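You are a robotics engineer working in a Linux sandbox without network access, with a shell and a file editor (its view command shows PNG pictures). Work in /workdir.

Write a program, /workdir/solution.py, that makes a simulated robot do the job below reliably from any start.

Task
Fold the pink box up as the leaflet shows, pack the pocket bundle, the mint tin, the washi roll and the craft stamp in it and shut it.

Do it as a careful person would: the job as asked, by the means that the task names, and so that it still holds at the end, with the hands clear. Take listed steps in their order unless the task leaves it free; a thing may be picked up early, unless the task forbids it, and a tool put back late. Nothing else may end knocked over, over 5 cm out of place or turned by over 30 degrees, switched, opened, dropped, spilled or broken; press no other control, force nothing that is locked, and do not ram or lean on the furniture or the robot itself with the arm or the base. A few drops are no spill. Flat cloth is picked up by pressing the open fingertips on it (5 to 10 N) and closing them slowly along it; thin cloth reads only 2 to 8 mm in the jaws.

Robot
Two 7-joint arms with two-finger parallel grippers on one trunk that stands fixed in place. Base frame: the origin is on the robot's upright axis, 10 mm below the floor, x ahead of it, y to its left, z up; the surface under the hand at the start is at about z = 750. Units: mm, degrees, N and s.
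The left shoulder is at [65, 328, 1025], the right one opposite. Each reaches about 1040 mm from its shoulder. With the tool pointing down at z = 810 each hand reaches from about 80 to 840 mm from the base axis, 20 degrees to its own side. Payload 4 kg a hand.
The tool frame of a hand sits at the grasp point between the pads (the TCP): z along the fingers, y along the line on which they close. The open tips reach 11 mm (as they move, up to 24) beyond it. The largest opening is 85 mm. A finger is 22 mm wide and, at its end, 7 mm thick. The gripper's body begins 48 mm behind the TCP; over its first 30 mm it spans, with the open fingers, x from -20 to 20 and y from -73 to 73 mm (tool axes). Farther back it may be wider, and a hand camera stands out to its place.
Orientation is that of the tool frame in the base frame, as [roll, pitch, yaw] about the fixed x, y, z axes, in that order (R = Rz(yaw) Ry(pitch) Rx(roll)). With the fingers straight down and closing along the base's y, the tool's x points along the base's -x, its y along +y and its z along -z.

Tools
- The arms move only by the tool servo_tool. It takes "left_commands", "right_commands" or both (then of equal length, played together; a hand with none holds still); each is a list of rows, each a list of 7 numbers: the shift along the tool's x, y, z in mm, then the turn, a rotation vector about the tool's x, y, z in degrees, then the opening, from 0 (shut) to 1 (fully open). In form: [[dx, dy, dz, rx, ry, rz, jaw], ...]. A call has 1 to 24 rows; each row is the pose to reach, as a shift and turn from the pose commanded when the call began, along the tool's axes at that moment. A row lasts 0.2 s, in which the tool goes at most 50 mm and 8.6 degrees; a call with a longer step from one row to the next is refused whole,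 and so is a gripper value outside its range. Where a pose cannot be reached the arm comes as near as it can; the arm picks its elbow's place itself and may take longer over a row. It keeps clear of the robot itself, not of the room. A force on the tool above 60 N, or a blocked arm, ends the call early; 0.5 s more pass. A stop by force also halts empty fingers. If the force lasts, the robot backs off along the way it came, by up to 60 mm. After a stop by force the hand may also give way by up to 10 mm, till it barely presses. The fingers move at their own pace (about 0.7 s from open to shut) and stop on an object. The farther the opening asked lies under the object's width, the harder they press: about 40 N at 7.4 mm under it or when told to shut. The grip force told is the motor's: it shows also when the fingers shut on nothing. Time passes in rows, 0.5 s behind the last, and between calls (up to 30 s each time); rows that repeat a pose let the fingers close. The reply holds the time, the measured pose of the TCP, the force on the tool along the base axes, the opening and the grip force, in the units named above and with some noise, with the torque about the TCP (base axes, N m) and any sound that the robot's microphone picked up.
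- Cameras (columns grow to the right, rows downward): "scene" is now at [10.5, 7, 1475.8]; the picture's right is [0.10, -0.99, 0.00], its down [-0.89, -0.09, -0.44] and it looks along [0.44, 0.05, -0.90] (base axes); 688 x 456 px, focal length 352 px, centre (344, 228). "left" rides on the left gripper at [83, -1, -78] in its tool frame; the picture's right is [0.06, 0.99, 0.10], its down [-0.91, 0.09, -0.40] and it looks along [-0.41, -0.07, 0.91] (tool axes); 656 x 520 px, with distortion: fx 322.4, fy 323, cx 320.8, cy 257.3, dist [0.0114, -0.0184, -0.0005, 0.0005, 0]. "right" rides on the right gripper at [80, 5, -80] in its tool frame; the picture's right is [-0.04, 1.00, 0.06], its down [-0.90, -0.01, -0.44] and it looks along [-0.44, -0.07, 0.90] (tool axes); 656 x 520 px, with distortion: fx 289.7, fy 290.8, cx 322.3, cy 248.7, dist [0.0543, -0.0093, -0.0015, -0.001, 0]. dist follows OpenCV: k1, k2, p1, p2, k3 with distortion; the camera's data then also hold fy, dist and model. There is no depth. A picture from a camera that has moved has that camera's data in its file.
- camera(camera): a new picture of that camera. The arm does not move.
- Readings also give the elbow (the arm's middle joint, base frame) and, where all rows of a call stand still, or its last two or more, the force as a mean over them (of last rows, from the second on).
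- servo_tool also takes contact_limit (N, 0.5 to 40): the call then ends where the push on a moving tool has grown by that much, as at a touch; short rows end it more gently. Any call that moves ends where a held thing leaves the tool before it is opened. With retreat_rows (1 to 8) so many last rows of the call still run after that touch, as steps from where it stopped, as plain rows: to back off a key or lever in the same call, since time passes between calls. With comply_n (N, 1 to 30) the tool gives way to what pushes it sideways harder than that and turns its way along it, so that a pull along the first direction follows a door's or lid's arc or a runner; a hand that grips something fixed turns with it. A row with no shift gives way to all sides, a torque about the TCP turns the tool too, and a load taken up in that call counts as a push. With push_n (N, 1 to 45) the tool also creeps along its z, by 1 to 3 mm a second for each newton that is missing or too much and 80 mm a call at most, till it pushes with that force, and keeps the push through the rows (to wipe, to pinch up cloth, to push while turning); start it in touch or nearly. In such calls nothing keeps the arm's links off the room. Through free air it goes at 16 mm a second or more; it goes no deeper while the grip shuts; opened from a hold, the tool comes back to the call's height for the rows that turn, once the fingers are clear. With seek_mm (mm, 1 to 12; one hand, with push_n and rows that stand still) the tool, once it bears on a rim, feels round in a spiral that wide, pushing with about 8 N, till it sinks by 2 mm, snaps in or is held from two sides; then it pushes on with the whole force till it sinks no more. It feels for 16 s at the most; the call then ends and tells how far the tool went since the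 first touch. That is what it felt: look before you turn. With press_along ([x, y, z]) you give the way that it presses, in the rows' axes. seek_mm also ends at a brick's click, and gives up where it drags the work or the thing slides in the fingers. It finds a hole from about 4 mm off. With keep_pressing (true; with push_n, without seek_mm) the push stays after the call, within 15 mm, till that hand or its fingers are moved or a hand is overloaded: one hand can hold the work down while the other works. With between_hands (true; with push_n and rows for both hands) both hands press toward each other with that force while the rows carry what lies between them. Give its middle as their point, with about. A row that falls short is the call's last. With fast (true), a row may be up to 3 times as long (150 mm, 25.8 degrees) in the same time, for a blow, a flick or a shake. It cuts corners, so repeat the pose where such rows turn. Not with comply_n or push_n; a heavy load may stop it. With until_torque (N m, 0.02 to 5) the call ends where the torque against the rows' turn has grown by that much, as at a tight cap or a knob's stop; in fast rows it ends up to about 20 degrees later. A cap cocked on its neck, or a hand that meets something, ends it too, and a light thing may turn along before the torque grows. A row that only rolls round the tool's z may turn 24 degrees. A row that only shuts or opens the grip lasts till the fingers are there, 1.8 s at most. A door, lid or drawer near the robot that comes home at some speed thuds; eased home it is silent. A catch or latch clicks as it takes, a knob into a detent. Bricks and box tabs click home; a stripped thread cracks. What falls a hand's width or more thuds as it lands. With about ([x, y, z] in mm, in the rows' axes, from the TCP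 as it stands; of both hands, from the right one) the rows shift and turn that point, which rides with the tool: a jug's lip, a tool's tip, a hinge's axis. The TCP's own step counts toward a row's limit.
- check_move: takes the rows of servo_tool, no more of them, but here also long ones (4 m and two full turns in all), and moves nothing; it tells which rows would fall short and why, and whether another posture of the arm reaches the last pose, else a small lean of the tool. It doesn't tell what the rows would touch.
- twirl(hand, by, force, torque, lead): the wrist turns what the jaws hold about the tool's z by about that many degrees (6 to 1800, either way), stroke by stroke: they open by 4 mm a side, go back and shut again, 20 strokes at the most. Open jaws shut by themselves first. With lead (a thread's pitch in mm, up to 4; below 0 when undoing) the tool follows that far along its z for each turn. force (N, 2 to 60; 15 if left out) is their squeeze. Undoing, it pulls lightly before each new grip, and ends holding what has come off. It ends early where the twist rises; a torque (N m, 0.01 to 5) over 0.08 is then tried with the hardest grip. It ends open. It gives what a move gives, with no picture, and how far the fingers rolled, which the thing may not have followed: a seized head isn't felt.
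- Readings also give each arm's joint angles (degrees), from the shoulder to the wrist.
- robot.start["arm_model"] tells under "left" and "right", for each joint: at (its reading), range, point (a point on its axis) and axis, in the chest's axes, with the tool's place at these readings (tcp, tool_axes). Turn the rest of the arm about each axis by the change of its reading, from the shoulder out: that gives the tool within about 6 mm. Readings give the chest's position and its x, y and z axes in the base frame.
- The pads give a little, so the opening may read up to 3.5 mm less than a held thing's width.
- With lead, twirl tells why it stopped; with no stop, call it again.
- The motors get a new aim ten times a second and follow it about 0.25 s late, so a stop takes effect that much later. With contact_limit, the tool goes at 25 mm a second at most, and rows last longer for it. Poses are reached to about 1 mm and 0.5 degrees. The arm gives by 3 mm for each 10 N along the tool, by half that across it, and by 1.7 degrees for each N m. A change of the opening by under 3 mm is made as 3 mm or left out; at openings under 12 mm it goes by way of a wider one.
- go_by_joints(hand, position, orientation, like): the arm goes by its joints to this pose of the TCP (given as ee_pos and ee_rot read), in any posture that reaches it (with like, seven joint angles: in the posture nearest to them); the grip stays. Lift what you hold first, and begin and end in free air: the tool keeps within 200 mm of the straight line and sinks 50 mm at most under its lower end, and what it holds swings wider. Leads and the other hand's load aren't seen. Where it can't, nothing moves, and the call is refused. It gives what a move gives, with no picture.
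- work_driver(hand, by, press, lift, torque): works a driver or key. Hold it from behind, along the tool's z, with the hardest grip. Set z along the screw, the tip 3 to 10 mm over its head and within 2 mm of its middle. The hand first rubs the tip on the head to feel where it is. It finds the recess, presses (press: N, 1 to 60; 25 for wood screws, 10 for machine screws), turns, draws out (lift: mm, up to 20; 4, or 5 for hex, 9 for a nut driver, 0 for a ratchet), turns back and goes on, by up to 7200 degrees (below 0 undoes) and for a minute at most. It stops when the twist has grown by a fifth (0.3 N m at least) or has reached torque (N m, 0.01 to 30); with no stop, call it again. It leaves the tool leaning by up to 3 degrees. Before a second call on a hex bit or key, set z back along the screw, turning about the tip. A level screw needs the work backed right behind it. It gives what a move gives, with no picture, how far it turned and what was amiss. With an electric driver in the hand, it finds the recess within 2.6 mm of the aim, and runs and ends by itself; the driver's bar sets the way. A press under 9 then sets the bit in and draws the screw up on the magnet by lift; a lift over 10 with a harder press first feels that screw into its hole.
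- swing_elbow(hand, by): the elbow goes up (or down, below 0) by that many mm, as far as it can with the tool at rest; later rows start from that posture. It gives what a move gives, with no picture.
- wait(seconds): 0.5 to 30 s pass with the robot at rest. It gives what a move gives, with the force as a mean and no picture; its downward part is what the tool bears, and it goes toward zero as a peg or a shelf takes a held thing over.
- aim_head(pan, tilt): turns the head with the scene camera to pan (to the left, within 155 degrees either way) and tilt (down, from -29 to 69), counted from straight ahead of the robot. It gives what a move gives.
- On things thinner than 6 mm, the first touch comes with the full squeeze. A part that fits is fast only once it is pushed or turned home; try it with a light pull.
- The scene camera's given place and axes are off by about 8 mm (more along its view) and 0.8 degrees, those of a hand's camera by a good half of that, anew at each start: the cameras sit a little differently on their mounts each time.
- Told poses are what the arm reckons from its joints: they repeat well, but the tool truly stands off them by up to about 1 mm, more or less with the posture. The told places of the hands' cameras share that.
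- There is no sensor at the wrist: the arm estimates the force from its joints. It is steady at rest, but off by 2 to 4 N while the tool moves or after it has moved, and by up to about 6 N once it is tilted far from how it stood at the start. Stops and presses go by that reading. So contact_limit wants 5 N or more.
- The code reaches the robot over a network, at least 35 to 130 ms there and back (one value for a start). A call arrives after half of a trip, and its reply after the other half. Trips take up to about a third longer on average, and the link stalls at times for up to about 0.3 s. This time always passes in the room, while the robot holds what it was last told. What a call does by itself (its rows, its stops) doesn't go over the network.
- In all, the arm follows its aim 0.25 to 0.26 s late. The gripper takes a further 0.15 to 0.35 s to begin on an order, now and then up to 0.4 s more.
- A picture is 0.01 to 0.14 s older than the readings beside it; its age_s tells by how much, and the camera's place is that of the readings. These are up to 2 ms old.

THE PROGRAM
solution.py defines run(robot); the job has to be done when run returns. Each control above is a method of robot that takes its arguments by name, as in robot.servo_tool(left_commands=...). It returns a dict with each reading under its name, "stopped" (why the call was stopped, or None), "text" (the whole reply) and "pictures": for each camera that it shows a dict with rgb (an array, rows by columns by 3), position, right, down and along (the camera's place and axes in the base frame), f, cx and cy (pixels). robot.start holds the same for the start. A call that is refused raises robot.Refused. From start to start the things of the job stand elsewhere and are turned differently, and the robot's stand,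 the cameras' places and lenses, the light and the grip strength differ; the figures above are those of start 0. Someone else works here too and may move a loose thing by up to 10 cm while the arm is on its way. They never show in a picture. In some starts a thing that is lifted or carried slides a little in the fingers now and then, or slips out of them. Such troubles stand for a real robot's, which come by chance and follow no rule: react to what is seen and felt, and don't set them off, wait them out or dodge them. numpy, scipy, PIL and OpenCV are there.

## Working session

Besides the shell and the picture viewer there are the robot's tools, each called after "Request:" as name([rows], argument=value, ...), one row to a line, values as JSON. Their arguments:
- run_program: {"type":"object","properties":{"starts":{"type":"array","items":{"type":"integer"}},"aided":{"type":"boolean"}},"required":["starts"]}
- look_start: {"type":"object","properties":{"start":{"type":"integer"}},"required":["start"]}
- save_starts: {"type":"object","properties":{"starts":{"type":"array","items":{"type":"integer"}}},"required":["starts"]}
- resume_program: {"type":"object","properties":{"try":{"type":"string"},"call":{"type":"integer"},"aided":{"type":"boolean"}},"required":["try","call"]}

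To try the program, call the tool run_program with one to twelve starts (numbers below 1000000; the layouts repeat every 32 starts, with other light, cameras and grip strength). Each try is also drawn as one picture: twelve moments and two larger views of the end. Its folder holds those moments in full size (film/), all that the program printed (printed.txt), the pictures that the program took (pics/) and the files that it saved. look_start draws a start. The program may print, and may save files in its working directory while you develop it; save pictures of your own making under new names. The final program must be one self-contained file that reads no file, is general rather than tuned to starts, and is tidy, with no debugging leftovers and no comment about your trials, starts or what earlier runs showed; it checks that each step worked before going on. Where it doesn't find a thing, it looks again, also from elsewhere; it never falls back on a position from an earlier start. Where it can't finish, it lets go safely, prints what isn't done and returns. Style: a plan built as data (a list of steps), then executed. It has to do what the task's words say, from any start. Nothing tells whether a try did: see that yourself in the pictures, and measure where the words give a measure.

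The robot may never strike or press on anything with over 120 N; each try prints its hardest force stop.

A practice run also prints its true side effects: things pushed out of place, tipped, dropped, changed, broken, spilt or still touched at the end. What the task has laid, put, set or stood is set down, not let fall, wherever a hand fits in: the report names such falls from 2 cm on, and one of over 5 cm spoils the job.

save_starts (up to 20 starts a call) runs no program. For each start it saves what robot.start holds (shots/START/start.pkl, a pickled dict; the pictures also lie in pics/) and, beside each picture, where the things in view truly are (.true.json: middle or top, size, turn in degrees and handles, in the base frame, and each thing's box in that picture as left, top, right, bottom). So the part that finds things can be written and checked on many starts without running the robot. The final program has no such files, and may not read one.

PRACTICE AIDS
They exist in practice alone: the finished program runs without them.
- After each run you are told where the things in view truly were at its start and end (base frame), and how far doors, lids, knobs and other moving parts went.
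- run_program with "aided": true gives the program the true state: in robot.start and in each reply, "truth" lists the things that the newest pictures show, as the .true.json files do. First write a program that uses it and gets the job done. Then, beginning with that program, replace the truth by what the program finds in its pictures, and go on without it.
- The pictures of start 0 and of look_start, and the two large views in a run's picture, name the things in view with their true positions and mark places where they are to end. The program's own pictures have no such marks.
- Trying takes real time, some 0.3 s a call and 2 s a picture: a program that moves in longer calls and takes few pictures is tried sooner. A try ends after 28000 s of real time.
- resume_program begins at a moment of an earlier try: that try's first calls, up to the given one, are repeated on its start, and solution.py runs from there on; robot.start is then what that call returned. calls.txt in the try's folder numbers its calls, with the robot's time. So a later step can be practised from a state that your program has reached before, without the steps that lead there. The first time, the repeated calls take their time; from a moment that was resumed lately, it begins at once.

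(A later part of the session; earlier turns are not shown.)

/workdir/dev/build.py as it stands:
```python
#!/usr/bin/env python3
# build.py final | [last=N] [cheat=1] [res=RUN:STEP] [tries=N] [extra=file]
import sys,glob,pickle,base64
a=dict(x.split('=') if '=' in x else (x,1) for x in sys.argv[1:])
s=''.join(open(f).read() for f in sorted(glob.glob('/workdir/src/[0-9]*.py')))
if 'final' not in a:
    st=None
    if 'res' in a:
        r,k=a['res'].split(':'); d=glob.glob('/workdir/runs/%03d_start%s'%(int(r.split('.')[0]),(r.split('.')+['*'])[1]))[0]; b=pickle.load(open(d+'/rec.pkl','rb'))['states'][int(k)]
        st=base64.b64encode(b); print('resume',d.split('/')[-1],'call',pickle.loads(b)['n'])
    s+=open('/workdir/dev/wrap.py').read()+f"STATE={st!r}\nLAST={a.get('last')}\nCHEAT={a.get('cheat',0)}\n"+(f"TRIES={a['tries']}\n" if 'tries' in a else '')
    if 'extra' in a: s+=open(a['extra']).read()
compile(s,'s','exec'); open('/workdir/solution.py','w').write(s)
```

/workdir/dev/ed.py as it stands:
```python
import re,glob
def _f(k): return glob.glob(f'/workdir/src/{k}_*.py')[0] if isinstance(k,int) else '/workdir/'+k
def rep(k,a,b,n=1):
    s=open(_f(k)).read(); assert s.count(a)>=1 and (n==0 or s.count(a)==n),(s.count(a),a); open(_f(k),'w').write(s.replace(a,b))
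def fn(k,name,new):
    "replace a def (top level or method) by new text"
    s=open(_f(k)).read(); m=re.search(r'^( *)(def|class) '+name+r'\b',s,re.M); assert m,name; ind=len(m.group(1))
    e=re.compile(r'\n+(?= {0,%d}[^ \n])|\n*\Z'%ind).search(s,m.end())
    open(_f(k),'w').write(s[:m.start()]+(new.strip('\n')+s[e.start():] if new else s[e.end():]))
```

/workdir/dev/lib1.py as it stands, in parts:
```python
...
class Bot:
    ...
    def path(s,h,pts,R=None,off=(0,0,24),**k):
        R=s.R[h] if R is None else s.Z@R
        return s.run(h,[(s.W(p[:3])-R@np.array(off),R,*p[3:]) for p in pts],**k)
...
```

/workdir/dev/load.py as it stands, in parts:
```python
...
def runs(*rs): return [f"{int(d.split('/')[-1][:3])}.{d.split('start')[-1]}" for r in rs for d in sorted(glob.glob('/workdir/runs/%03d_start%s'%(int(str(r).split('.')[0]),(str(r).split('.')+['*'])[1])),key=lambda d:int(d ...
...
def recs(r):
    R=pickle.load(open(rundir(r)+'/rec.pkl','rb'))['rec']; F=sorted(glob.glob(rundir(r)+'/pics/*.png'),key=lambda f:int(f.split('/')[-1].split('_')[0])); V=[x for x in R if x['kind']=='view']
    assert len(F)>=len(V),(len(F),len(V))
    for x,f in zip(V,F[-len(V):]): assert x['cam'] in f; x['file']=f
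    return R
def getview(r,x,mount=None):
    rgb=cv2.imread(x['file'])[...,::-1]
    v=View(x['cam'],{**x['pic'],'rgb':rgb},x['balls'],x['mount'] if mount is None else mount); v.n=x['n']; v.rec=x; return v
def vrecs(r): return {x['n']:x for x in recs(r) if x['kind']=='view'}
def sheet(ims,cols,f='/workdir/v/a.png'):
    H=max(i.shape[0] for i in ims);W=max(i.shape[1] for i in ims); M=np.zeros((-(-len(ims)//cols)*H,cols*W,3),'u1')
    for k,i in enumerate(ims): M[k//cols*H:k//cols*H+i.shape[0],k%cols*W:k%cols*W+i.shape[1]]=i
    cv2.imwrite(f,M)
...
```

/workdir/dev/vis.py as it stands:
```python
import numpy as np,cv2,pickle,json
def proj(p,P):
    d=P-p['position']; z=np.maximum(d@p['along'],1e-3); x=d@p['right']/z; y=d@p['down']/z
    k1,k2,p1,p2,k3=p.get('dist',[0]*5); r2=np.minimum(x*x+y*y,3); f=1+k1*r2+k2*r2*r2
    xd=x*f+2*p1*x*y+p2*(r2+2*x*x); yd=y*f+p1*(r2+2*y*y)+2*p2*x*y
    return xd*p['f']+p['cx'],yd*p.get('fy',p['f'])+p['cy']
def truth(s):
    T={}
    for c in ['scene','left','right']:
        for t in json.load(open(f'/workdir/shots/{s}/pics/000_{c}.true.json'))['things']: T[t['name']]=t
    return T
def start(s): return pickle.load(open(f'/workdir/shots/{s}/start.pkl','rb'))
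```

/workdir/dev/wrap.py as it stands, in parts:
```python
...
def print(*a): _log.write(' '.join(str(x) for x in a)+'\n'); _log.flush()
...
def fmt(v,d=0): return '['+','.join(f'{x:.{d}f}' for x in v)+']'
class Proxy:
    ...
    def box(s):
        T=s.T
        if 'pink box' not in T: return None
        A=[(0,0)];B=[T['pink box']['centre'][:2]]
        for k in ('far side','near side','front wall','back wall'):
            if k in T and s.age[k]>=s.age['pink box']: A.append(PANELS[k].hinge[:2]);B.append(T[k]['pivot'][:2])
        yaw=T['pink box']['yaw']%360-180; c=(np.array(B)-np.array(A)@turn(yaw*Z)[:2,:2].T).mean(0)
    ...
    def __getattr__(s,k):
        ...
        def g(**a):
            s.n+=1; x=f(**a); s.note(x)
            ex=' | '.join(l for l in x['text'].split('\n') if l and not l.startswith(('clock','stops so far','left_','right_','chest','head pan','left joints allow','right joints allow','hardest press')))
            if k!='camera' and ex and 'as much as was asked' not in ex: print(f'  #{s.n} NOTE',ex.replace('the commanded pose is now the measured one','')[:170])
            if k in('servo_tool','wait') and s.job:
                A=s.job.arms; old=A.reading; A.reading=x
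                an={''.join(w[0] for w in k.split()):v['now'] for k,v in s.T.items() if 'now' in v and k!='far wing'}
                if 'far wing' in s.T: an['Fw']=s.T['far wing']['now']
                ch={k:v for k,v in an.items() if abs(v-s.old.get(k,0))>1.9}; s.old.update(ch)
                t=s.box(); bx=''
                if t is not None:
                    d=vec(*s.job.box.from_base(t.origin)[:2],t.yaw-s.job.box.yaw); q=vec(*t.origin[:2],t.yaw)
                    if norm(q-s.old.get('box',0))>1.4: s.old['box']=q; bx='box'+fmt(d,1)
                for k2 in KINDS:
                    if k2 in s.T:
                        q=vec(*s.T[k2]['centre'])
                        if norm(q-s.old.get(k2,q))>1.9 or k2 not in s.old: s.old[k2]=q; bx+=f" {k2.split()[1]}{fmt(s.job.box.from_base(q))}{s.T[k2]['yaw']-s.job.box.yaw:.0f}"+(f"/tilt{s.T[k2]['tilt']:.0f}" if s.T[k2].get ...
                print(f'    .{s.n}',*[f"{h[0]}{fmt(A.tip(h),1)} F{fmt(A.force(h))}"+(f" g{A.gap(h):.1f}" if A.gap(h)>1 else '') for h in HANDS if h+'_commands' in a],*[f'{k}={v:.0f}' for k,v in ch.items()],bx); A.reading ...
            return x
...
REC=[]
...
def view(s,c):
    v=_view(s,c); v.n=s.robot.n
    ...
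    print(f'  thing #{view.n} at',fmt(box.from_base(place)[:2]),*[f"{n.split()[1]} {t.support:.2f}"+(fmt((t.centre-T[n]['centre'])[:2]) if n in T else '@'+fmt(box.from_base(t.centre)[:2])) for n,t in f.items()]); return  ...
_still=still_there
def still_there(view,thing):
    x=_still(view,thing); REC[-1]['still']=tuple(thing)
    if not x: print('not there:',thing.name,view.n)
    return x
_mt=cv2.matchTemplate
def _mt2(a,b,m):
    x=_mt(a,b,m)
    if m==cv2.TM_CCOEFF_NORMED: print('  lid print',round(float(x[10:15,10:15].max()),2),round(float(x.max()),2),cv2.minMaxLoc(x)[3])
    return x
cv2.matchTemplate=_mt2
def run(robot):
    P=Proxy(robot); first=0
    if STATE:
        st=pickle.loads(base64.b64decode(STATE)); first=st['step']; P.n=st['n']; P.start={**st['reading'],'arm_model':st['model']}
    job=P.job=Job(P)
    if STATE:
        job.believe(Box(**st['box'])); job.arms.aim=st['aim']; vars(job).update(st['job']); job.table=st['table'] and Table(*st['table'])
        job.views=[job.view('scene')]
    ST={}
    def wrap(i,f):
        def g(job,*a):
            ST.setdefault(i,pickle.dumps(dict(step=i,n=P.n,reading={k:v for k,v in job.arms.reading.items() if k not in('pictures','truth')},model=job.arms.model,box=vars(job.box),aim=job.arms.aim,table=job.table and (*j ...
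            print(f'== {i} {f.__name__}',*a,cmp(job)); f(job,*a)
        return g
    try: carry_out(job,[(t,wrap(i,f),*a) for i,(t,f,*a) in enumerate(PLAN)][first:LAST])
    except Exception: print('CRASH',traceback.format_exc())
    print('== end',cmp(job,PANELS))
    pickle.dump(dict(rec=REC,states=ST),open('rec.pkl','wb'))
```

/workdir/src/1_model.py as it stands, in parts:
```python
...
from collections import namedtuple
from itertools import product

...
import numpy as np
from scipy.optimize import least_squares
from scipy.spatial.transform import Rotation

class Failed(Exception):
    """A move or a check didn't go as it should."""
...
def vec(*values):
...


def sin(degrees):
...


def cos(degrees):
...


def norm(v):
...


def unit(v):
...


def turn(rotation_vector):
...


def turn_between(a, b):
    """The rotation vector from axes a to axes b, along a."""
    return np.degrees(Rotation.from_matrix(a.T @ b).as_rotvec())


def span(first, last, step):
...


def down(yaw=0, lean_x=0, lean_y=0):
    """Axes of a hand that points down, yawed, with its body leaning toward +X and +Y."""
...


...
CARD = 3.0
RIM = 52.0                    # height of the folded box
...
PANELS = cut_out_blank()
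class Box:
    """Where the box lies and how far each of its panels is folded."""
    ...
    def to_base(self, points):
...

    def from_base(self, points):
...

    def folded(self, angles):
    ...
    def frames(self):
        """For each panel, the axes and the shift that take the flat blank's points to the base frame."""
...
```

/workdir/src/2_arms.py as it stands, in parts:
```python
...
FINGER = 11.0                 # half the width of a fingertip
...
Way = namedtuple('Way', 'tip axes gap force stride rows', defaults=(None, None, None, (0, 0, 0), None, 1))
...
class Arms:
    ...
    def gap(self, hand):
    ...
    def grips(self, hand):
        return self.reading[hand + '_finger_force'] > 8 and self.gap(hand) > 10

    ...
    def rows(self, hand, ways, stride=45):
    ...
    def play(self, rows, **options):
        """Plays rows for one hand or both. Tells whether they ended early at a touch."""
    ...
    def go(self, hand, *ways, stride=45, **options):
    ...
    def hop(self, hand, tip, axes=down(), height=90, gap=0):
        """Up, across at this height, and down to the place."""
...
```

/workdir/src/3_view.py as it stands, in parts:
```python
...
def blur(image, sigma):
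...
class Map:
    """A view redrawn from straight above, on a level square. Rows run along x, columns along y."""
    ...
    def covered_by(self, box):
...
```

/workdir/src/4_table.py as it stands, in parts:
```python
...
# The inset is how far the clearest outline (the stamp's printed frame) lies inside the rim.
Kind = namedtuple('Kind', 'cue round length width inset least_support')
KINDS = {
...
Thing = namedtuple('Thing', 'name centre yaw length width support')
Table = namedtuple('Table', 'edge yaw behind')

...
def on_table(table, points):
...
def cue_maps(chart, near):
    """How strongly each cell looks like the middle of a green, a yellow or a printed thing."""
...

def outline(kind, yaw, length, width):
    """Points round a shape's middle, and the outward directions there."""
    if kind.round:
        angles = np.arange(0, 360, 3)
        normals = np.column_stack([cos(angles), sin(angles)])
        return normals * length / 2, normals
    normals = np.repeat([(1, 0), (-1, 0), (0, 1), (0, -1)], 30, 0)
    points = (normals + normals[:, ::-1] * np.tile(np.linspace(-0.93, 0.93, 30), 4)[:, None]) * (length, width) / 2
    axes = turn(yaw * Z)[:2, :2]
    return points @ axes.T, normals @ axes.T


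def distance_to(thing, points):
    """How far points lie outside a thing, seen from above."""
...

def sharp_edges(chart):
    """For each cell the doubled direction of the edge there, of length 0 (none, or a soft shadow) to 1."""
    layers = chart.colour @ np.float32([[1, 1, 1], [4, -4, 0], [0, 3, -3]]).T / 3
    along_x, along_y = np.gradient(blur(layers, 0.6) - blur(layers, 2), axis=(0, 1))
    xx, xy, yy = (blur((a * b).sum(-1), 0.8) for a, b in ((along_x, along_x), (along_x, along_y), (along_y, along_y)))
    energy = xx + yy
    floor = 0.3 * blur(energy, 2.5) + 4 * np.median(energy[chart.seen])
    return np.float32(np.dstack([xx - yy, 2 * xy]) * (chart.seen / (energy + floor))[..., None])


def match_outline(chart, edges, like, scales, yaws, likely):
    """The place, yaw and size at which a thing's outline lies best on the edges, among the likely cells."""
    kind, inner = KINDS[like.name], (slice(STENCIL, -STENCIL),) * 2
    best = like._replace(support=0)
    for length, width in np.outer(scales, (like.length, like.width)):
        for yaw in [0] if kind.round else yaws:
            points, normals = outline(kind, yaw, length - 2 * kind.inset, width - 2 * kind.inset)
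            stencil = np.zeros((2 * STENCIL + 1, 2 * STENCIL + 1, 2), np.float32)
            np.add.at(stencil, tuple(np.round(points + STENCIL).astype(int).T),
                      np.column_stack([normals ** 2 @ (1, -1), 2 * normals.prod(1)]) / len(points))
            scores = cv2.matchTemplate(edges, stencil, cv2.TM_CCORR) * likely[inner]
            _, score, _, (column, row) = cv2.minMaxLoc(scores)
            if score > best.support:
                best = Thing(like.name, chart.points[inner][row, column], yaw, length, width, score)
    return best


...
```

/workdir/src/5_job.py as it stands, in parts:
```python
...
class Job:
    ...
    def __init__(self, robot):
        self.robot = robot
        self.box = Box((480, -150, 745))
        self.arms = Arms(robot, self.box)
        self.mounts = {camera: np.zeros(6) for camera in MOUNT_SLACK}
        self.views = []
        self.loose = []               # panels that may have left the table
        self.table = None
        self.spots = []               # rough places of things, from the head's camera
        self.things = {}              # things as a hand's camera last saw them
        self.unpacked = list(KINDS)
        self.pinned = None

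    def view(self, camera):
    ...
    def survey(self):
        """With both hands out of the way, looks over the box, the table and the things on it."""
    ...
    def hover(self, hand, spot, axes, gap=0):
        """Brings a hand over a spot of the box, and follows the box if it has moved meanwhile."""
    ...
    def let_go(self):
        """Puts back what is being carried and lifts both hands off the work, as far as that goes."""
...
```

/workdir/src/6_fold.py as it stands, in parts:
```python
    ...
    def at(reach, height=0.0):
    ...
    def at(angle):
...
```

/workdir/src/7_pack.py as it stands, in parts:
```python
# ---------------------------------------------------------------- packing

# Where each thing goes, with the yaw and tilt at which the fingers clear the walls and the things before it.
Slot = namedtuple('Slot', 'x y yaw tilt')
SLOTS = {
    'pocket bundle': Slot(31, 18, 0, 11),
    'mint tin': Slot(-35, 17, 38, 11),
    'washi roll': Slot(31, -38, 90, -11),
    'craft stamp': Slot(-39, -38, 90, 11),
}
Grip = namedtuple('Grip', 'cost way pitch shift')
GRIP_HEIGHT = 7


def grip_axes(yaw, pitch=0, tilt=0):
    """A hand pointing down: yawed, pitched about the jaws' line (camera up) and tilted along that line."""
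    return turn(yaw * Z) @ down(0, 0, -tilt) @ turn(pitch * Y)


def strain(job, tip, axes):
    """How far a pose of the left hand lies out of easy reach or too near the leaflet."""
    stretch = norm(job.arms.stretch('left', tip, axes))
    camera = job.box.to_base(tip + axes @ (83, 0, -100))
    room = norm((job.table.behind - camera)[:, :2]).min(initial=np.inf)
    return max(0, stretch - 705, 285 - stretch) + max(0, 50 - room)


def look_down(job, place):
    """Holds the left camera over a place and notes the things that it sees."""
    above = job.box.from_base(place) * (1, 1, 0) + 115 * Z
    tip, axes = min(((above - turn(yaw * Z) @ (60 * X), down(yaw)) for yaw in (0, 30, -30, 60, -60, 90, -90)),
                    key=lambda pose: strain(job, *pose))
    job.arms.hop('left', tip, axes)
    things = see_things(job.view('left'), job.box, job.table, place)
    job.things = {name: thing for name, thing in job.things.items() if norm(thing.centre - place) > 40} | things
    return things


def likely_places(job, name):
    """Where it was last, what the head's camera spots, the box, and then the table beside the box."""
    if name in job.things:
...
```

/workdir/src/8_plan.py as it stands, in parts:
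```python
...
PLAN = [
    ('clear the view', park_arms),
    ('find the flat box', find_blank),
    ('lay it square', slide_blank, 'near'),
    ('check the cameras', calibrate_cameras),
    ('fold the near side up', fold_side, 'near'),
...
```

```bash
cd /workdir && mkdir -p dev/src_064 && cp src/*.py dev/src_064/ && python3 - <<'EOF'
import sys; sys.path.insert(0,'dev')
from ed import *
rep(1,"from itertools import product","from itertools import combinations, product")
rep(1,"from scipy.optimize import least_squares\n","from scipy.ndimage import map_coordinates\nfrom scipy.optimize import least_squares\n")
rep(1,'''def turn_between(a, b):''','''def yaw_of(direction):
    return np.degrees(np.arctan2(direction[1], direction[0]))


def turn_between(a, b):''')
rep(2,"return self.reading[hand + '_finger_force'] > 8 and self.gap(hand) > 10","return self.gap(hand) > self.aim[hand][2] + 1.5")
s=open('src/4_table.py').read()
a=s.index("Kind = namedtuple"); b=s.index("Table = namedtuple")
s=s[:a]+'''Kind = namedtuple('Kind', 'cue round size inset least_support')
KINDS = {
    'pocket bundle': Kind('green', False, vec(59, 45.5, 18.5), 0, 0.44),
    'mint tin': Kind('green', True, vec(49.5, 49.5, 20), 0, 0.55),
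    'washi roll': Kind('yellow', True, vec(44, 44, 18), 0, 0.55),
    'craft stamp': Kind('print', False, vec(50, 28, 20), 2, 0.52),
}
THING_HEIGHT = 19.0
STENCIL = 44                  # half the side of a square that holds any of them
Solid = namedtuple('Solid', 'centre axes size round support', defaults=(False, 0))
'''+s[b:]
a=s.index("def outline(kind")
s=s[:a]+'''def distance_to(solid, points):
    """How far points lie outside a block or a disc."""
    local = abs((points - solid.centre) @ solid.axes)
    if solid.round:
        local[..., :2] = norm(local[..., :2])[..., None] * (1, 0)
    beyond = local - solid.size / 2
    return norm(np.maximum(beyond, 0)) + np.minimum(beyond.max(-1), 0)


def mark_edges(is_round):
    """Points on the edges of a solid of size 1, the piece of edge at each, and the two faces that meet there."""
    if is_round:
        marks = [((a + b) / 2, np.cross(a, b) * np.pi / 96, (a, b))
                 for b in (Z, -Z) for a in (turn(k * 3.75 * Z) @ X for k in range(96))]
    else:
        marks = [((a + b + k * np.cross(a, b)) / 2, np.cross(a, b) / 24, (a, b))
                 for a, b in combinations((X, Y, Z, -X, -Y, -Z), 2) if a @ b == 0 for k in np.linspace(-0.93, 0.93, 24)]
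    return [np.array(column) for column in zip(*marks)]


EDGE_MARKS = {is_round: mark_edges(is_round) for is_round in (False, True)}


def edge_points(solid):
    return solid.centre + (EDGE_MARKS[solid.round][0] * solid.size) @ solid.axes.T


def upper_edges(solid):
    """Points on the edges that show from above, and the doubled direction there, as long as the piece of edge."""
    _, pieces, faces = EDGE_MARKS[solid.round]
    shows = np.clip((faces @ solid.axes[2]).max(1) / 0.3 - 0.4, 0, 1)
    x, y, _ = solid.axes @ (pieces * solid.size).T
    doubled = np.column_stack([y * y - x * x, -2 * x * y]) * (shows / (np.hypot(x, y) + 1e-9))[:, None]
    return edge_points(solid)[shows > 0], doubled[shows > 0]


'''+s[s.index("def sharp_edges"):s.index("def match_outline")]+'''def match_outline(chart, edges, kind, sizes, yaws, likely):
    """The flat-lying thing whose outline lies best on the edges, among the likely cells."""
    inner = (slice(STENCIL, -STENCIL),) * 2
    found = []
    for size, yaw in product(sizes, [0] if kind.round else yaws):
        axes = turn(yaw * Z)
        points, doubled = upper_edges(Solid(STENCIL, axes, size - 2 * kind.inset, kind.round))
        stencil = np.zeros((2 * STENCIL + 1, 2 * STENCIL + 1, 2), np.float32)
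        np.add.at(stencil, tuple(np.round(points[:, :2]).astype(int).T), unit(doubled) / len(points))
        scores = cv2.matchTemplate(edges, stencil, cv2.TM_CCORR) * likely[inner]
        _, score, _, (column, row) = cv2.minMaxLoc(scores)
        found.append(Solid(chart.points[inner][row, column] - THING_HEIGHT / 2 * Z, axes, size, kind.round, score))
    return max(found, key=lambda thing: thing.support)


def see_things(view, box, table, place):
    """The things that a close picture shows lying flat within 130 mm of a place."""
    floor = box.origin[2] + CARD * (abs(box.from_base(place)).max() < 80)
    chart = Map(view, vec(*place[:2], floor + THING_HEIGHT), 130 + STENCIL, 1)
    edges, free = sharp_edges(chart), on_table(table, chart.points)
    cues = cue_maps(chart, free & ~chart.covered_by(box))
    green, printed = (blur(cues[cue] * chart.seen, 14) > 0.09 for cue in ('green', 'print'))
    ring = cv2.circle(np.zeros((35, 35)), (17, 17), 16, 1, 2)
    yellow = cv2.filter2D(chart.colour @ (0, 1, -1), -1, ring / ring.sum()) > 0.38
    things = {}
    # The tin's lid may glare white, so it is known by its shape.
    for name, likely in (('washi roll', yellow), ('mint tin', ~yellow), ('pocket bundle', green),
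                         ('craft stamp', printed & ~green)):
        kind = KINDS[name]
        thing = match_outline(chart, edges, kind, np.outer(span(0.92, 1.08, 0.041), kind.size), range(0, 180, 4),
                              free & likely)
        if thing.support > kind.least_support:
            things[name] = thing
            free &= distance_to(thing, chart.points) > 3
    return things


def still_there(view, kind, thing):
    """Whether a flat-lying thing is where it was seen."""
    chart = Map(view, thing.centre + THING_HEIGHT / 2 * Z, 4 + STENCIL, 1)
    return match_outline(chart, sharp_edges(chart), kind, np.outer((0.98, 1, 1.03), thing.size),
                         yaw_of(thing.axes[:, 0]) + span(-4, 4, 2), chart.seen).support > 0.62 * thing.support


# ---------------------------------------------------------------- seeing a thing that has tumbled

RELIEF = 150                  # half the side of the square that is searched
CELL = 3
CLUTTER = 0.25                # how well an edge has to show before it counts for a pose


def card_slabs(box):
    for panel, (axes, shift) in zip(PANELS.values(), box.frames().values()):
        low, high = vec(*panel.outline.min(0), 0), vec(*panel.outline.max(0), CARD)
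        yield Solid(axes @ (low + high) / 2 + shift, axes, high - low)


def stack_edges(views, place, known):
    """Level by level above a place, the edges on which the views agree and that no known solid explains."""
    levels = []
    for height in range(0, 84, CELL):
        charts = [Map(view, place + height * Z, RELIEF, 1) for view in views]
        edges = sum(map(sharp_edges, charts)) / np.maximum(sum(chart.seen for chart in charts), 3)[..., None]
        for solid in known:
            edges[distance_to(solid, charts[0].points) < 3] = 0
        levels.append(edges)
    return np.float32(levels)


def rough_poses(levels, corner, kind):
    """For all ways that a thing can be turned, the place where the edges bear it out best."""
    coarse = np.stack([1.6 * blur(level, 1.8)[::CELL, ::CELL] for level in levels], 0).transpose(3, 0, 1, 2).copy()
    for tilt in range(0, 91, 15):
        sweep = 180 if tilt == 90 else 360
        for toward, spin in product(span(0, sweep, 15 / max(sin(tilt), 0.01))[1:],
                                    [0] if kind.round else range(0, 180, 12)):
            thing = Solid(0, turn(toward * Z) @ turn(tilt * X) @ turn(spin * Z), kind.size, kind.round)
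            low, high = edge_points(thing).min(0), edge_points(thing).max(0)
            room = coarse.shape[1:] - np.ceil((high - low) / CELL).astype(int)[[2, 0, 1]]
            scores = np.zeros(room, np.float32)
            for point, doubled in zip(*(part[1::4] for part in upper_edges(thing))):
                x, y, z = np.round((point - low) / CELL).astype(int)
                window = coarse[:, z:z + room[0], x:x + room[1], y:y + room[2]]
                scores += float(doubled[0]) * window[0] + float(doubled[1]) * window[1] - float(CLUTTER * norm(doubled))
            z, x, y = np.unravel_index(scores.argmax(), room)
            yield thing._replace(centre=corner + CELL * vec(x, y, z) - low, support=4 * scores.max())


def refine_pose(levels, corner, thing):
    """Shifts, turns and scales a thing while that brings its edges closer to those seen."""
    def changed(change):
        trial = Solid(thing.centre + change[:3], turn(3 * change[3:6]) @ thing.axes,
                      thing.size * (1 + np.clip(change[6] / 50, -0.08, 0.08)), thing.round)
        points, doubled = upper_edges(trial)
        cells = ((points - corner) / (1, 1, CELL)).T[[2, 0, 1]]
        shown = sum(map_coordinates(levels[..., k], cells, order=1) @ doubled[:, k] for k in (0, 1))
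        return trial._replace(support=shown - CLUTTER * norm(doubled).sum())

    change = np.zeros(7)
    for step in np.geomspace(2.5, 0.3, 12):
        for way in step * np.eye(7):
            change = max((change, change + way, change - way), key=lambda trial: changed(trial).support)
    return changed(change)


def see_tumbled(views, box, kind, place, others):
    """The pose, whichever way up, in which a thing's edges agree best with pictures from several sides."""
    place = vec(*place[:2], box.origin[2])
    levels, corner = stack_edges(views, place, [*card_slabs(box), *others]), place - (RELIEF, RELIEF, 0)
    rough = sorted(rough_poses(levels, corner, kind), key=lambda thing: -thing.support)
    return max((refine_pose(levels, corner, thing) for thing in rough[:60]), key=lambda thing: thing.support)

'''
open('src/4_table.py','w').write(s)

open('src/7_pack.py','w').write('''
# ---------------------------------------------------------------- packing

# Where each thing goes, with the yaw and tilt at which the fingers clear the walls and the things before it.
Slot = namedtuple('Slot', 'x y yaw tilt')
SLOTS = {
    'pocket bundle': Slot(31, 18, 0, 11),
    'mint tin': Slot(-35, 17, 38, 11),
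    'washi roll': Slot(31, -38, 90, -11),
    'craft stamp': Slot(-39, -38, 90, 11),
}
# The load is the thing's edge points along the hand's axes; it fits if it can go to its slot as it is held.
Grip = namedtuple('Grip', 'cost way width pitch load fits')
WALLS = Solid(vec(0, -2, 0), np.eye(3), vec(164, 148, 1000))
UNDER_LID = Solid(vec(0, -8, 0), np.eye(3), vec(140, 136, 94))


def grip_axes(yaw, pitch=0, tilt=0):
    """A hand pointing down: yawed, pitched about the jaws' line (camera up) and tilted along that line."""
    return turn(yaw * Z) @ down(0, 0, -tilt) @ turn(pitch * Y)


def in_box_frame(box, solid):
    return solid._replace(centre=box.from_base(solid.centre), axes=box.axes.T @ solid.axes)


def other_things(job, name):
    return [thing for other, thing in job.things.items() if other != name]


def strain(job, tip, axes):
    """How far a pose of the left hand lies out of easy reach or too near the leaflet."""
    stretch = norm(job.arms.stretch('left', tip, axes))
    camera = job.box.to_base(tip + axes @ (83, 0, -100))
    room = norm((job.table.behind - camera)[:, :2]).min(initial=np.inf)
    return max(0, stretch - 705, 285 - stretch) + max(0, 50 - room)


def look_down(job, name, place):
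    """Holds the left camera over a place and notes the things that lie flat there."""
    above = job.box.from_base(place) * (1, 1, 0) + 115 * Z
    tip, axes = min(((above - turn(yaw * Z) @ (60 * X), down(yaw)) for yaw in (0, 30, -30, 60, -60, 90, -90)),
                    key=lambda pose: strain(job, *pose))
    job.arms.hop('left', tip, axes)
    things = see_things(job.view('left'), job.box, job.table, place)
    job.things.update({other: thing for other, thing in things.items() if other in job.unpacked})
    return things.get(name)


def look_around(job, name, place):
    """Circles the left camera over a place and finds a thing there by its shape alone."""
    views = []
    for yaw in (-115, -50, 40, 110):
        job.arms.hop('left', job.box.from_base(place) * (1, 1, 0) + 115 * Z, down(yaw))
        views.append(job.view('left'))
    thing = see_tumbled(views, job.box, KINDS[name], place, other_things(job, name))
    return thing if thing.support > 35 else None


def likely_places(job, name):
    """Where it was last, what the head's camera spots, the box and the table beside it; and whether to look around."""
    if name in job.things:
        yield job.things[name].centre, True
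        job.survey()
    spots = [point for _, point in sorted(job.spots, key=lambda spot: spot[0] != KINDS[name].cue)]
    beside = [vec(min(job.table.edge[0] + ahead, 740), y, job.box.origin[2])
              for ahead, y in ((120, 200), (300, 200), (120, 400), (300, 400), (400, 0))]
    for around, place in product((False, True), spots + [job.box.origin] + beside):
        yield place, around


def seek(job, name):
    for place, around in likely_places(job, name):
        thing = look_down(job, name, place)
        if thing and norm((thing.centre - place)[:2]) > 25:
            thing = look_down(job, name, thing.centre)
        if job.may_have_tumbled if thing else around:
            thing = look_around(job, name, thing.centre if thing else place) or thing
            job.may_have_tumbled = True
        if thing:
            job.things[name] = thing
            return in_box_frame(job.box, thing)
    raise Failed(f"the {name} isn't seen")


def choose_grip(job, name, thing):
    """The grip that leaves the fingers the most room, across the thing's width where that goes."""
    others = [in_box_frame(job.box, other) for other in other_things(job, name)]
    side_of_walls = np.sign(distance_to(WALLS, thing.centre))
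    grips = []
    for own in [turn(angle * Z) @ X for angle in range(0, 360, 10 if thing.round else 90)] + [Z, -Z]:
        line, width = thing.axes @ own, norm(own * thing.size)
        yaw, slope = yaw_of(np.cross(line, Z)), np.degrees(np.arcsin(line[2]))
        if abs(yaw) > 105 or abs(slope) > 38:
            continue
        fits = (abs(thing.axes[2]).max() > cos(12) and norm(thing.axes[2] * thing.size) < 34
                and (thing.round or abs(own[0]) < 0.5))
        for shift, pitch, askew in product((0,) if thing.round else (0, -10, 10), (0, -8, 8, 16, 24), (0, -10, 10)):
            axes = grip_axes(yaw, pitch, slope + askew)
            middle = thing.centre + turn(yaw * Z) @ (shift, 0, -2.5)
            tip = middle + abs(askew) / 4 * Z

            def flanks(height):
                """The outer sides of the fingers at this height above the table."""
                up = max(0, height - tip[2])
                out = width / 2 + np.interp(up, (0, 8, 45), (7, 14, 32))
                return tip + np.array(list(product((-FINGER, 0, FINGER), (-out, out), [-up]))) @ axes.T

            room = min([(side_of_walls * distance_to(WALLS, flanks(RIM))).min() - 4]
                       + [distance_to(other, flanks(other.centre[2] + 7)).min() for other in others])
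            cost = (2 * max(0, 10 - room) + 4 * max(0, 3 - room) + 2 * strain(job, tip + 60 * Z, axes) + abs(pitch) / 2
                    + abs(slope) + abs(askew) + abs(shift) / 2 + abs(yaw - SLOTS[name].yaw) / 30 + 30 * (not fits))
            grips.append(Grip(cost, Way(tip, axes, width + 2 * np.clip(room - 2, 4.5, 10)), width, pitch,
                              (edge_points(thing) - middle) @ grip_axes(yaw, pitch, slope), fits))
    return min(grips, key=lambda grip: grip.cost)


def pick_up(job, name, grip):
    """Tells whether the thing was still there and is now in the jaws."""
    arms, way = job.arms, grip.way
    arms.hop('left', way.tip - 56 * way.axes[:, 2], way.axes, gap=way.gap)
    seen_flat, job.may_have_tumbled = not job.may_have_tumbled, True
    if seen_flat and not still_there(job.view('left'), KINDS[name], job.things[name]):
        return False
    if not arms.go('left', way, stride=5, contact_limit=8):
        arms.go('left', Way(way.tip, gap=grip.width - 7, rows=6))
        if arms.grips('left') and arms.gap('left') < grip.width + 6:
            arms.carrying = way._replace(gap=None)
            return True
        arms.go('left', way._replace(rows=5))
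    arms.go('left', way.tip - 56 * way.axes[:, 2], stride=15)
    return False


def carry_to(job, name, grip, spot, axes):
    """Carries the held thing low to the box, high over its wall, and down till it touches."""
    arms, load = job.arms, grip.load @ axes.T
    tip = spot - (*load.mean(0)[:2], load[:, 2].min())
    hang = -min(load[:, 2].min(), (grip.load @ grip.way.axes[2]).min()) if not grip.fits else 7
    start, low, high = grip.way.tip * (1, 1, 0), grip.way.tip[2] + 31, RIM + 13 + hang
    beside = start * min(1, 135 / abs(start).max())
    try:
        arms.go('left', Way(start + low * Z, stride=12), beside + low * Z, beside + high * Z,
                Way((*tip[:2], high), axes), stride=25)
        job.hover('left', vec(*tip[:2], high), axes, gap=None)
        arms.go('left', Way(tip + 8 * Z, stride=5), Way(tip - Z, stride=1.5), contact_limit=7)
    finally:
        job.things[name] = job.things[name]._replace(centre=job.box.to_base(arms.tip('left')))
    if not arms.grips('left'):
        raise Failed('it slipped out of the fingers')
    short = arms.tip('left')[2] - tip[2]
    if short > 24:
        raise Failed('something is in its way')
    arms.carrying = None
    arms.go('left', Way(arms.tip('left'), gap=arms.gap('left') + 8, rows=5))
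    arms.go('left', arms.tip('left') - (22 if grip.fits else 50) * axes[:, 2], stride=6)
    job.may_have_tumbled = short > 7


def set_in_box(job, name, grip):
    slot = SLOTS[name]
    carry_to(job, name, grip, vec(slot.x, slot.y, CARD), grip_axes(slot.yaw, grip.pitch, slot.tilt))


def lay_flat(job, name, thing, grip):
    """Sets a tumbled thing on a clear spot beside the box, leaning so that it settles on a broad face."""
    taken = job.box.from_base([point for _, point in job.spots] + [job.box.origin]
                              + [other.centre for other in other_things(job, name)])
    spots = [vec(x, y, 0) for x, y in product(range(-100, 130, 20), range(160, 270, 20))
             if on_table(job.table, job.box.to_base((x - 60, y, 0)))]
    axes, face = grip.way.axes, thing.axes[:, 2]
    if abs(face[2]) < cos(55):
        axes = max((turn(lean * unit(np.cross(face, Z))) @ axes for lean in (-36, 36)), key=lambda axes: axes[2, 0])
        axes = turn((90 - yaw_of(-axes[:, 2])) * Z) @ axes
    spot = max(spots, key=lambda spot: min(norm(taken - spot).min(), 100) - strain(job, spot + 60 * Z, axes)
               - norm(spot) / 20)
    carry_to(job, name, grip, spot, axes)


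def pack(job, name):
    """Moves a thing till it is seen in the box, out of the way of the lid and of the things still to come."""
    for attempt in range(8):
        thing = seek(job, name)
        in_slot = norm(thing.centre[:2] - SLOTS[name][:2]) < 8 + 2 * attempt and thing.centre[2] < 19
        if (in_slot or job.unpacked == [name]) and distance_to(UNDER_LID, edge_points(thing)).max() < 0:
            job.unpacked.remove(name)
            job.may_have_tumbled = False
            return
        grip = choose_grip(job, name, thing)
        if not pick_up(job, name, grip):
            continue
        if grip.fits:
            set_in_box(job, name, grip)
        else:
            lay_flat(job, name, thing, grip)
    raise Failed(f"the {name} isn't in its place")

''')
rep(5,"        self.unpacked = list(KINDS)\n","        self.unpacked = list(KINDS)\n        self.may_have_tumbled = False  # of the thing that is being packed\n")
s=open('dev/wrap.py').read()
a=s.index("_still=still_there"); b=s.index("_mt=cv2")
s=s[:a]+'''_still=still_there
def still_there(view,kind,thing):
    x=_still(view,kind,thing); REC[-1]['still2']=tuple(thing)
    if not x: print('not there:',view.n)
    return x
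_tum=see_tumbled
def see_tumbled(views,box,kind,place,others):
    t0=time.time(); t=_tum(views,box,kind,place,others); n=[k for k in KINDS if KINDS[k] is kind][0]; T=REC[-1]['T'].get(n)
    REC.append(dict(kind='tumbled',views=[v.n for v in views],name=n,place=place,others=[tuple(o) for o in others],box=vars(box.folded({})),T=REC[-1]['T']))
    print(f'3D #{views[-1].n} {n.split()[1]} s{t.support:.0f}',fmt(box.from_base(t.centre)),f'tilt{np.degrees(np.arccos(abs(t.axes[2,2]))):.0f}'+(f"/{T.get('tilt')} e{fmt(t.centre-T['centre'])}" if T else ''),f'{time.time()-t0:.0f}s'); return t
_cg=choose_grip
def choose_grip(job,name,thing):
    g=_cg(job,name,thing); print(f'  grip cost {g.cost:.0f} w{g.width:.0f} gap{g.way.gap:.0f} pitch{g.pitch} fits{g.fits:d}',fmt(g.way.tip),'y',fmt(g.way.axes[:,1],2)); return g
'''.replace('{g.fits:d}','{int(g.fits)}')+s[b:]
s=s.replace('''f" g{A.gap(h):.1f}"''','''f" g{A.gap(h):.1f}/{x[h+'_finger_force']:.0f}"''')
s=s.replace("job.views=[job.view('scene')]","job.views=[job.view('scene')]; job.things={k:Solid(*v) for k,v in st.get('things',{}).items()}").replace("dict(step=i,","dict(step=i,things={k:tuple(v) for k,v in job.things.items()},")
open('dev/wrap.py','w').write(s)
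EOF
cat > dev/exp_drop.py <<'EOF'
# dev only: let each thing fall somewhere along its carry
import random
_set=set_in_box; _dropped={}
def set_in_box(job,name,grip):
    if _dropped.get(name,0)>=DROPS: return _set(job,name,grip)
    _dropped[name]=_dropped.get(name,0)+1
    rnd=random.Random(int(job.box.origin[0]*1000)+len(name)+SEED); A=job.arms; play=A.play
    def fake(rows,**o):
        del A.play; r=rows['left']; r=r+r[-1:]*4; P=[job.box.from_base(p) for p,a,g in r]
        O=[job.box.from_base(t.centre) for t in other_things(job,name)]
        hard=lambda p:35<p[1]<95 or any(norm((p-o)[:2])<40 for o in O)
        K=list(range(3,len(r)-4)); k=rnd.choices(K,[6 if hard(P[k+1]) else 1 for k in K])[0]
        r=r[:k]+[(p,a,grip.width+8) for p,a,g in r[k:k+2]]; r+=r[-1:]*3
        play({'left':r}); print(f'DROP {name} row {k} at',fmt(P[k+1]))
        play({'left':[(*r[-1][:2],grip.width-7)]*4}); raise Failed('dev drop')
    A.play=fake
    _set(job,name,grip)
_seek=seek
def seek(job,name):
    try: return _seek(job,name)
    finally:
        t=job.robot.T.get(name)
        if t: print('TRUE',name,fmt(job.box.from_base(t['centre'])),'yaw',round(t['yaw']-job.box.yaw),'tilt',t.get('tilt'))
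_pack=pack
def pack2(job,name):
    for _ in range(DROPS+2):
        try: return _pack(job,name)
        except (Failed,job.robot.Refused) as e:
            if 'dev drop' not in str(e): print('pack',name,e)
            job.let_go()
            if "isn't" in str(e): break
    print('GAVE UP',name)
PLAN[:]=[(t,pack2 if f is _pack else f,*a) for t,f,*a in PLAN]
DROPS=1; SEED=0
EOF
cat > dev/exp_t1.py <<'EOF'
def again(job):
    job.unpacked=list(KINDS); job.survey()
    for n,p in (('washi roll',(22,124,0)),('pocket bundle',(17,35,0))):
        job.things[n]=Solid(job.box.to_base(p),np.eye(3),KINDS[n].size); job.may_have_tumbled=True; pack(job,n)
PLAN[23]=('again',again)
EOF
python3 dev/build.py extra=dev/exp_t1.py last=24 tries=1 res=64.15:23
```

```text
resume 064_start15 call 466
```

Request:
resume_program(try="064_start15", call=466, aided=true)

```text
start 15: the program ran to its end; ended at 1078 s after 87 calls; force stops 0; side effects: none; picture: runs/065_start15/film.png
truly, at the start (base frame, mm): pink box middle [402.0, -129.0, 733.0], turned -159.0 degrees; pocket bundle middle [386.0, 137.0, 740.0], turned -85.0 degrees; pink box inside top [402.0, -131.0, 735.0], turned -159.0 degrees; mint tin middle [379.0, 240.0, 742.0], turned 20.0 degrees; washi roll middle [456.0, 228.0, 742.0], turned -48.0 degrees; craft stamp middle [459.0, 99.0, 742.0], turned -10.0 degrees; pink box left side middle [501.0, -91.0, 733.0], turned to -0.0 degrees (shut 90.0, open 0.0); pink box back wall middle [439.0, -224.0, 733.0], turned to -0.0 degrees (shut 90.0, open 0.0); pink box front wall middle [365.0, -35.0, 733.0], turned to -0.0 degrees (shut 90.0, open 0.0); pink box left back ear middle [537.0, -184.0, 733.0], turned to 0.0 degrees (shut 90.0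, open 0.0); pink box left front ear middle [463.0, 5.0, 733.0], turned to -0.0 degrees (shut 90.0, open 0.0); pink box wall top middle [355.0, -9.0, 733.0], turned to -0.0 degrees (shut 90.0, open 0.0); pink box right side middle [303.0, -168.0, 733.0], turned to -0.0 degrees (shut 90.0, open 0.0); pink box inner wall middle [345.0, 17.0, 733.0], turned to 0.0 degrees (shut 90.0, open 0.0); pink box right back ear middle [340.0, -262.0, 733.0], turned to 0.0 degrees (shut 90.0, open 0.0); pink box right front ear middle [266.0, -73.0, 733.0], turned to -0.0 degrees (shut 90.0, open 0.0)
truly, at the end (base frame, mm): pink box middle [459.0, -58.0, 733.0], turned -177.0 degrees; pocket bundle middle [489.0, -35.0, 743.0], turned -174.0 degrees; pink box inside top [459.0, -60.0, 735.0], turned -177.0 degrees; mint tin middle [491.0, -97.0, 745.0], turned -7.0 degrees; washi roll middle [474.0, 61.0, 754.0], turned -59.0 degrees; craft stamp middle [461.0, 105.0, 742.0], turned -6.0 degrees; pink box wall top middle [455.0, 15.0, 782.0], turned to 90.6 degrees (shut 90.0, open 0.0); pink box left side middle [540.0, -54.0, 758.0], turned to 89.7 degrees (shut 90.0, open 0.0); pink box left front ear middle [507.0, 18.0, 758.0], turned to 89.6 degrees (shut 90.0, open 0.0); pink box inner wall middle [455.0, 11.0, 758.0], turned to 88.5 degrees (shut 90.0, open 0.0); pink box front wall middle [455.0, 18.0, 758.0], turned to 89.4 degrees (shut 90.0, open 0.0); pink box left back ear middle [517.0, -128.0, 758.0], turned to 91.3 degrees (shut 90.0, open 0.0); pink box right front ear middle [402.0, 12.0, 758.0], turned to 89.6 degrees (shut 90.0, open 0.0); pink box right side middle [377.0, -63.0, 758.0], turned to 89.7 degrees (shut 90.0, open 0.0); pink box back wall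 middle [464.0, -153.0, 750.0], turned to 43.3 degrees (shut 90.0, open 0.0); pink box right back ear middle [409.0, -134.0, 758.0], turned to 90.2 degrees (shut 90.0, open 0.0)
truly, parts that move: pink box left side turns from 90 (shut) to 0 (open) degrees: -0 at the start, -0 to 143.7 on the way, 89.7 at the end; pink box back wall turns from 90 (shut) to 0 (open) degrees: -0 at the start, -0.1 to 43.4 on the way, 43.3 at the end; pink box front wall turns from 90 (shut) to 0 (open) degrees: -0 at the start, -0.1 to 92 on the way, 89.4 at the end; pink box left back ear turns from 90 (shut) to 0 (open) degrees: 0 at the start, -21.1 to 159.4 on the way, 91.3 at the end; pink box left front ear turns from 90 (shut) to 0 (open) degrees: -0 at the start, -21.1 to 156.6 on the way, 89.6 at the end; pink box wall top turns from 90 (shut) to 0 (open) degrees: -0 at the start, -0 to 93.9 on the way, 90.6 at the end; pink box right side turns from 90 (shut) to 0 (open) degrees: -0 at the start, -0 to 144.1 on the way, 89.7 at the end; pink box inner wall turns from 90 (shut) to 0 (open) degrees: 0 at the start, 0 to 121.9 on the way, 88.5 at the end
```

```bash
cd /workdir && dev/L 65 23 | head -90
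```

```text
== 23 again #467 t=871 [459,-56,732]2.3 s0.99 e[-0.2,2.5,-0.0,-0.7] near back ear=81/90
    .468 l[-61.0,428.1,337.8] F[-1,-1,-1] g66.8/0 r[-91.1,-311.4,337.9] F[0,0,0] wt=91 fw=89 ffe=90 iw=88 nfe=90 fs=90 ns=90 fbe=91 nbe=90 f=72 nw=90 bw=43 Fw=96 box[0.4,
  look #469 t=874 [459,-56,732]2.3 s0.99 e[-0.4,2.6,-0.0,-0.7] near back ear=81/90
    .470 l[-38.8,123.8,113.5] F[-1,1,0] 
  thing #471 at [22,124] roll 0.65[-1,0] tin 0.80[-2,0] stamp 0.53[-2,0]
    .472 l[22.2,124.5,113.5] F[-1,1,-1] 
    .474 l[22.3,124.3,114.0] F[-0,0,-0] 
    .476 l[21.8,123.9,113.7] F[-1,2,1] 
    .478 l[22.4,124.2,113.5] F[-0,1,1] 
3D #479 roll s72 [-37,110,14] tilt0/37 e[-59,-16,-7] 7s
  grip cost 6 w48 gap58 pitch0 fits1 [-37,110,12] y [0.99,0.11,0.00]
    .480 l[-37.0,109.8,66.0] F[-1,1,2] g58.0/0 
    .481 l[-36.8,110.2,9.8] F[-1,0,2] g58.0/0  roll[20,118,24]-59/tilt82 stamp[9,160,10]-8
    .482 l[-36.8,110.3,11.6] F[-1,-0,1] g50.8/30  tin[-37,110,12]-4 roll[20,116,22]-61/tilt90
    .483 l[30.7,-38.0,71.5] F[-0,2,-0] g50.8/30  tin[31,-39,72]-11/tilt11
    .484 l[30.7,-37.7,71.5] F[-0,2,-0] g50.8/30 
  look #486 t=913 [458,-57,732]2.8 s0.99 e[-0.9,1.5,-0.0,-0.2] near back ear=82/90
    .487 l[30.8,-38.3,71.7] F[-0,2,-1] g50.8/30 
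    .488 l[31.0,-37.7,17.1] F[-1,2,1] g50.8/30  tin[30,-38,18]-11/tilt11
    .489 l[30.6,-37.5,17.7] F[-1,1,0] g59.6/0  tin[31,-38,13]-11
    .490 l[25.5,-37.1,39.5] F[-1,1,-1] g59.6/0 
    .491 l[-29.2,-38.2,115.0] F[-1,-1,1] 
  thing #492 at [31,-38] tin 0.77[-1,-0]
    .493 l[31.1,-37.8,115.2] F[-1,1,1] 
    .495 l[30.8,-38.1,115.4] F[-1,1,0] 
    .497 l[31.2,-38.1,115.1] F[-0,1,1] 
    .499 l[30.9,-38.0,114.9] F[-1,-1,1] 
3D #500 roll s66 [29,-37,18] tilt0/90 e[14,-153,-4] 8s
    .501 l[-42.9,34.6,115.0] F[-0,-0,1] 
  thing #502 at [17,35] tin 0.77[-1,-0] stamp 0.68[0,-1]
    .503 l[17.2,34.5,114.5] F[-1,0,1] 
    .505 l[17.1,34.7,115.2] F[-2,0,1] 
    .507 l[17.4,34.3,115.2] F[-0,1,0] 
    .509 l[17.1,34.3,115.7] F[1,0,2] 
3D #510 bundle s45 [7,36,29] tilt80/90 e[1,6,3] 11s
  grip cost 34 w62 gap76 pitch0 fits0 [7,36,27] y [0.97,-0.22,-0.01]
    .511 l[7.2,35.3,82.5] F[-1,1,1] g76.4/0 
    .512 l[7.1,36.3,26.5] F[-1,-0,2] g76.4/0 
    .513 l[6.8,35.7,27.8] F[-1,1,0] g60.8/20  bundle[6,30,31]-13/tilt90
    .514 l[102.7,151.8,89.7] F[2,1,-2] g60.8/20  bundle[100,158,89]-152/tilt122
    .515 l[119.2,179.4,89.1] F[0,0,-1] g60.8/20  bundle[119,186,88]-181/tilt126
    .516 l[119.5,179.5,89.2] F[1,1,-1] g60.8/20 
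  look #518 t=996 [459,-57,732]2.6 s0.99 e[0.3,1.0,-0.0,-0.4] 
    .519 l[120.3,178.6,88.2] F[0,1,0] g60.8/20  bundle[121,186,87]-181/tilt126
    .520 l[119.9,179.1,24.9] F[-0,2,6] g60.8/21  bundle[120,186,24]-181/tilt126
    .521 l[119.8,179.0,24.7] F[1,1,-1] g69.2/0  bundle[120,204,8]-181/tilt180
    .522 l[120.1,208.0,66.0] F[1,-1,-2] g69.2/0 
    .523 l[59.6,178.7,115.2] F[-0,1,1] 
  thing #524 at [120,179] roll 0.60[-8,-4] stamp 0.54[127,48]
    .525 l[119.7,179.1,115.0] F[-2,0,1] 
    .527 l[120.1,179.0,114.6] F[-0,-1,1] 
    .529 l[119.9,178.8,114.7] F[-1,-0,1] 
    .531 l[119.7,178.6,114.5] F[-1,1,1] 
3D #532 bundle s50 [120,204,13] tilt7/180 e[-1,-0,4] 11s
  grip cost 0 w45 gap62 pitch0 fits1 [120,204,10] y [0.01,-1.00,0.01]
    .533 l[119.8,203.2,65.5] F[-1,1,2] g62.0/0 
    .534 l[119.3,203.5,9.7] F[-2,0,2] g62.0/0 
    .535 l[119.9,203.6,11.2] F[-2,-0,0] g47.2/28  bundle[120,203,11]-181/tilt180
    .536 l[30.3,18.1,72.5] F[-1,1,1] g47.2/28  bundle[32,18,73]-182/tilt169
    .537 l[30.3,18.2,72.5] F[-1,1,1] g47.2/28 
  look #539 t=1052 [459,-56,732]2.8 s0.97 e[-0.2,1.9,-0.0,-0.2] near back ear=83/90
    .540 l[31.0,18.0,72.7] F[-1,1,1] g47.2/28 
    .541 l[31.3,17.2,25.0] F[-1,0,2] g47.2/28  bundle[32,17,25]-182/tilt169
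    .542 l[30.6,18.1,25.7] F[-1,-0,4] g56.0/1  bundle[31,20,11]-177/tilt180 tin[30,-42,13]-10
    .543 l[30.4,14.6,47.9] F[-2,0,0] g56.0/0 
    .544 l[-29.6,18.2,115.4] F[0,1,1] 
  thing #545 at [31,17] tin 0.79[0,0] stamp 0.54[45,-137]
    .546 l[30.8,17.8,115.0] F[-1,0,0] 
    .548 l[31.2,18.1,114.8] F[-1,1,0] 
    .550 l[30.9,18.0,114.7] F[-1,1,1] 
    .552 l[31.0,17.5,115.1] F[-1,-1,0] 
3D #553 bundle s65 [31,21,16] tilt7/180 e[-0,1,4] 10s
done: again
== end #553 t=1078 [459,-56,732]2.8 s0.97 e[-0.2,1.9,-0.0,-0.2] floor=0/0 front wall=90/89 wall top=90/91 inner wall=90/88 back wall=43/43 lid=3/0 flap=69/72 near side=90
```

```bash
cd /workdir && nproc && cat > /tmp/a.py <<'EOF'
exec(open('/workdir/dev/load.py').read())
R=recs('65'); V={x['n']:x for x in R if x['kind']=='view'}; ims=[]
for x in [x for x in R if x['kind']=='tumbled'][0:3:2]:
    views=[getview('65',V[n]) for n in x['views']]; b=Box(**x['box']); p=vec(*x['place'][:2],b.origin[2])
    for v in views: ims.append(np.uint8(np.clip(np.exp(Map(v,p+20*Z,100,.62).colour)*1.3,0,255))[...,::-1])
    L=stack_edges(views,p,[])
    for h in (7,9,12,16): ims.append(cv2.resize(np.uint8(np.dstack([norm(L[h,50:-50,50:-50])*255]*3)),(323,323)))
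sheet(ims,4)
D=[]
for r in runs(60,61,62,64):
    E=[]
    for n,x in vrecs(r).items():
        if 'still' in x and x['still'][0] in('mint tin','washi roll') and not x['T'][x['still'][0]]['tilt']:
            T=x['T'][x['still'][0]]; v=getview(r,x); c=Map(v,vec(*T['centre'][:2],T['foot_top_z'][1]),4+STENCIL,1)
            t=match_outline(c,sharp_edges(c),KINDS[x['still'][0]],[vec(*T['size'])],[0],c.seen)
            a=unit((v.position-T['centre'])*(1,1,0)); E.append([(t.centre-T['centre'])@a,(t.centre-T['centre'])@np.cross(Z,a)])
    D.append(np.mean(E,0))
print(np.array(D).T)
EOF
python3 /tmp/a.py
```

```text
2
[[ 0.5  1.1  0.3  2.4  0.3 -0.5  0.2  0.4  0.3  1.1  1.6  0.4  1.2  0.5  0.7  1.9  2.4  0.4  0.4  0.   0.4  1.3  1.1  0.9  0.5  1.   0.7  0.2  0.3  0.3]
 [-1.7 -0.  -0.4  0.5 -1.5 -0.   0.1 -0.4 -0.4  0.4 -0.2  0.6  1.2  0.1  0.2  0.3  0.  -2.   0.6  0.   0.4 -0.1  1.  -0.  -0.4 -0.1 -0.   0.2  0.1  0.3]]
```

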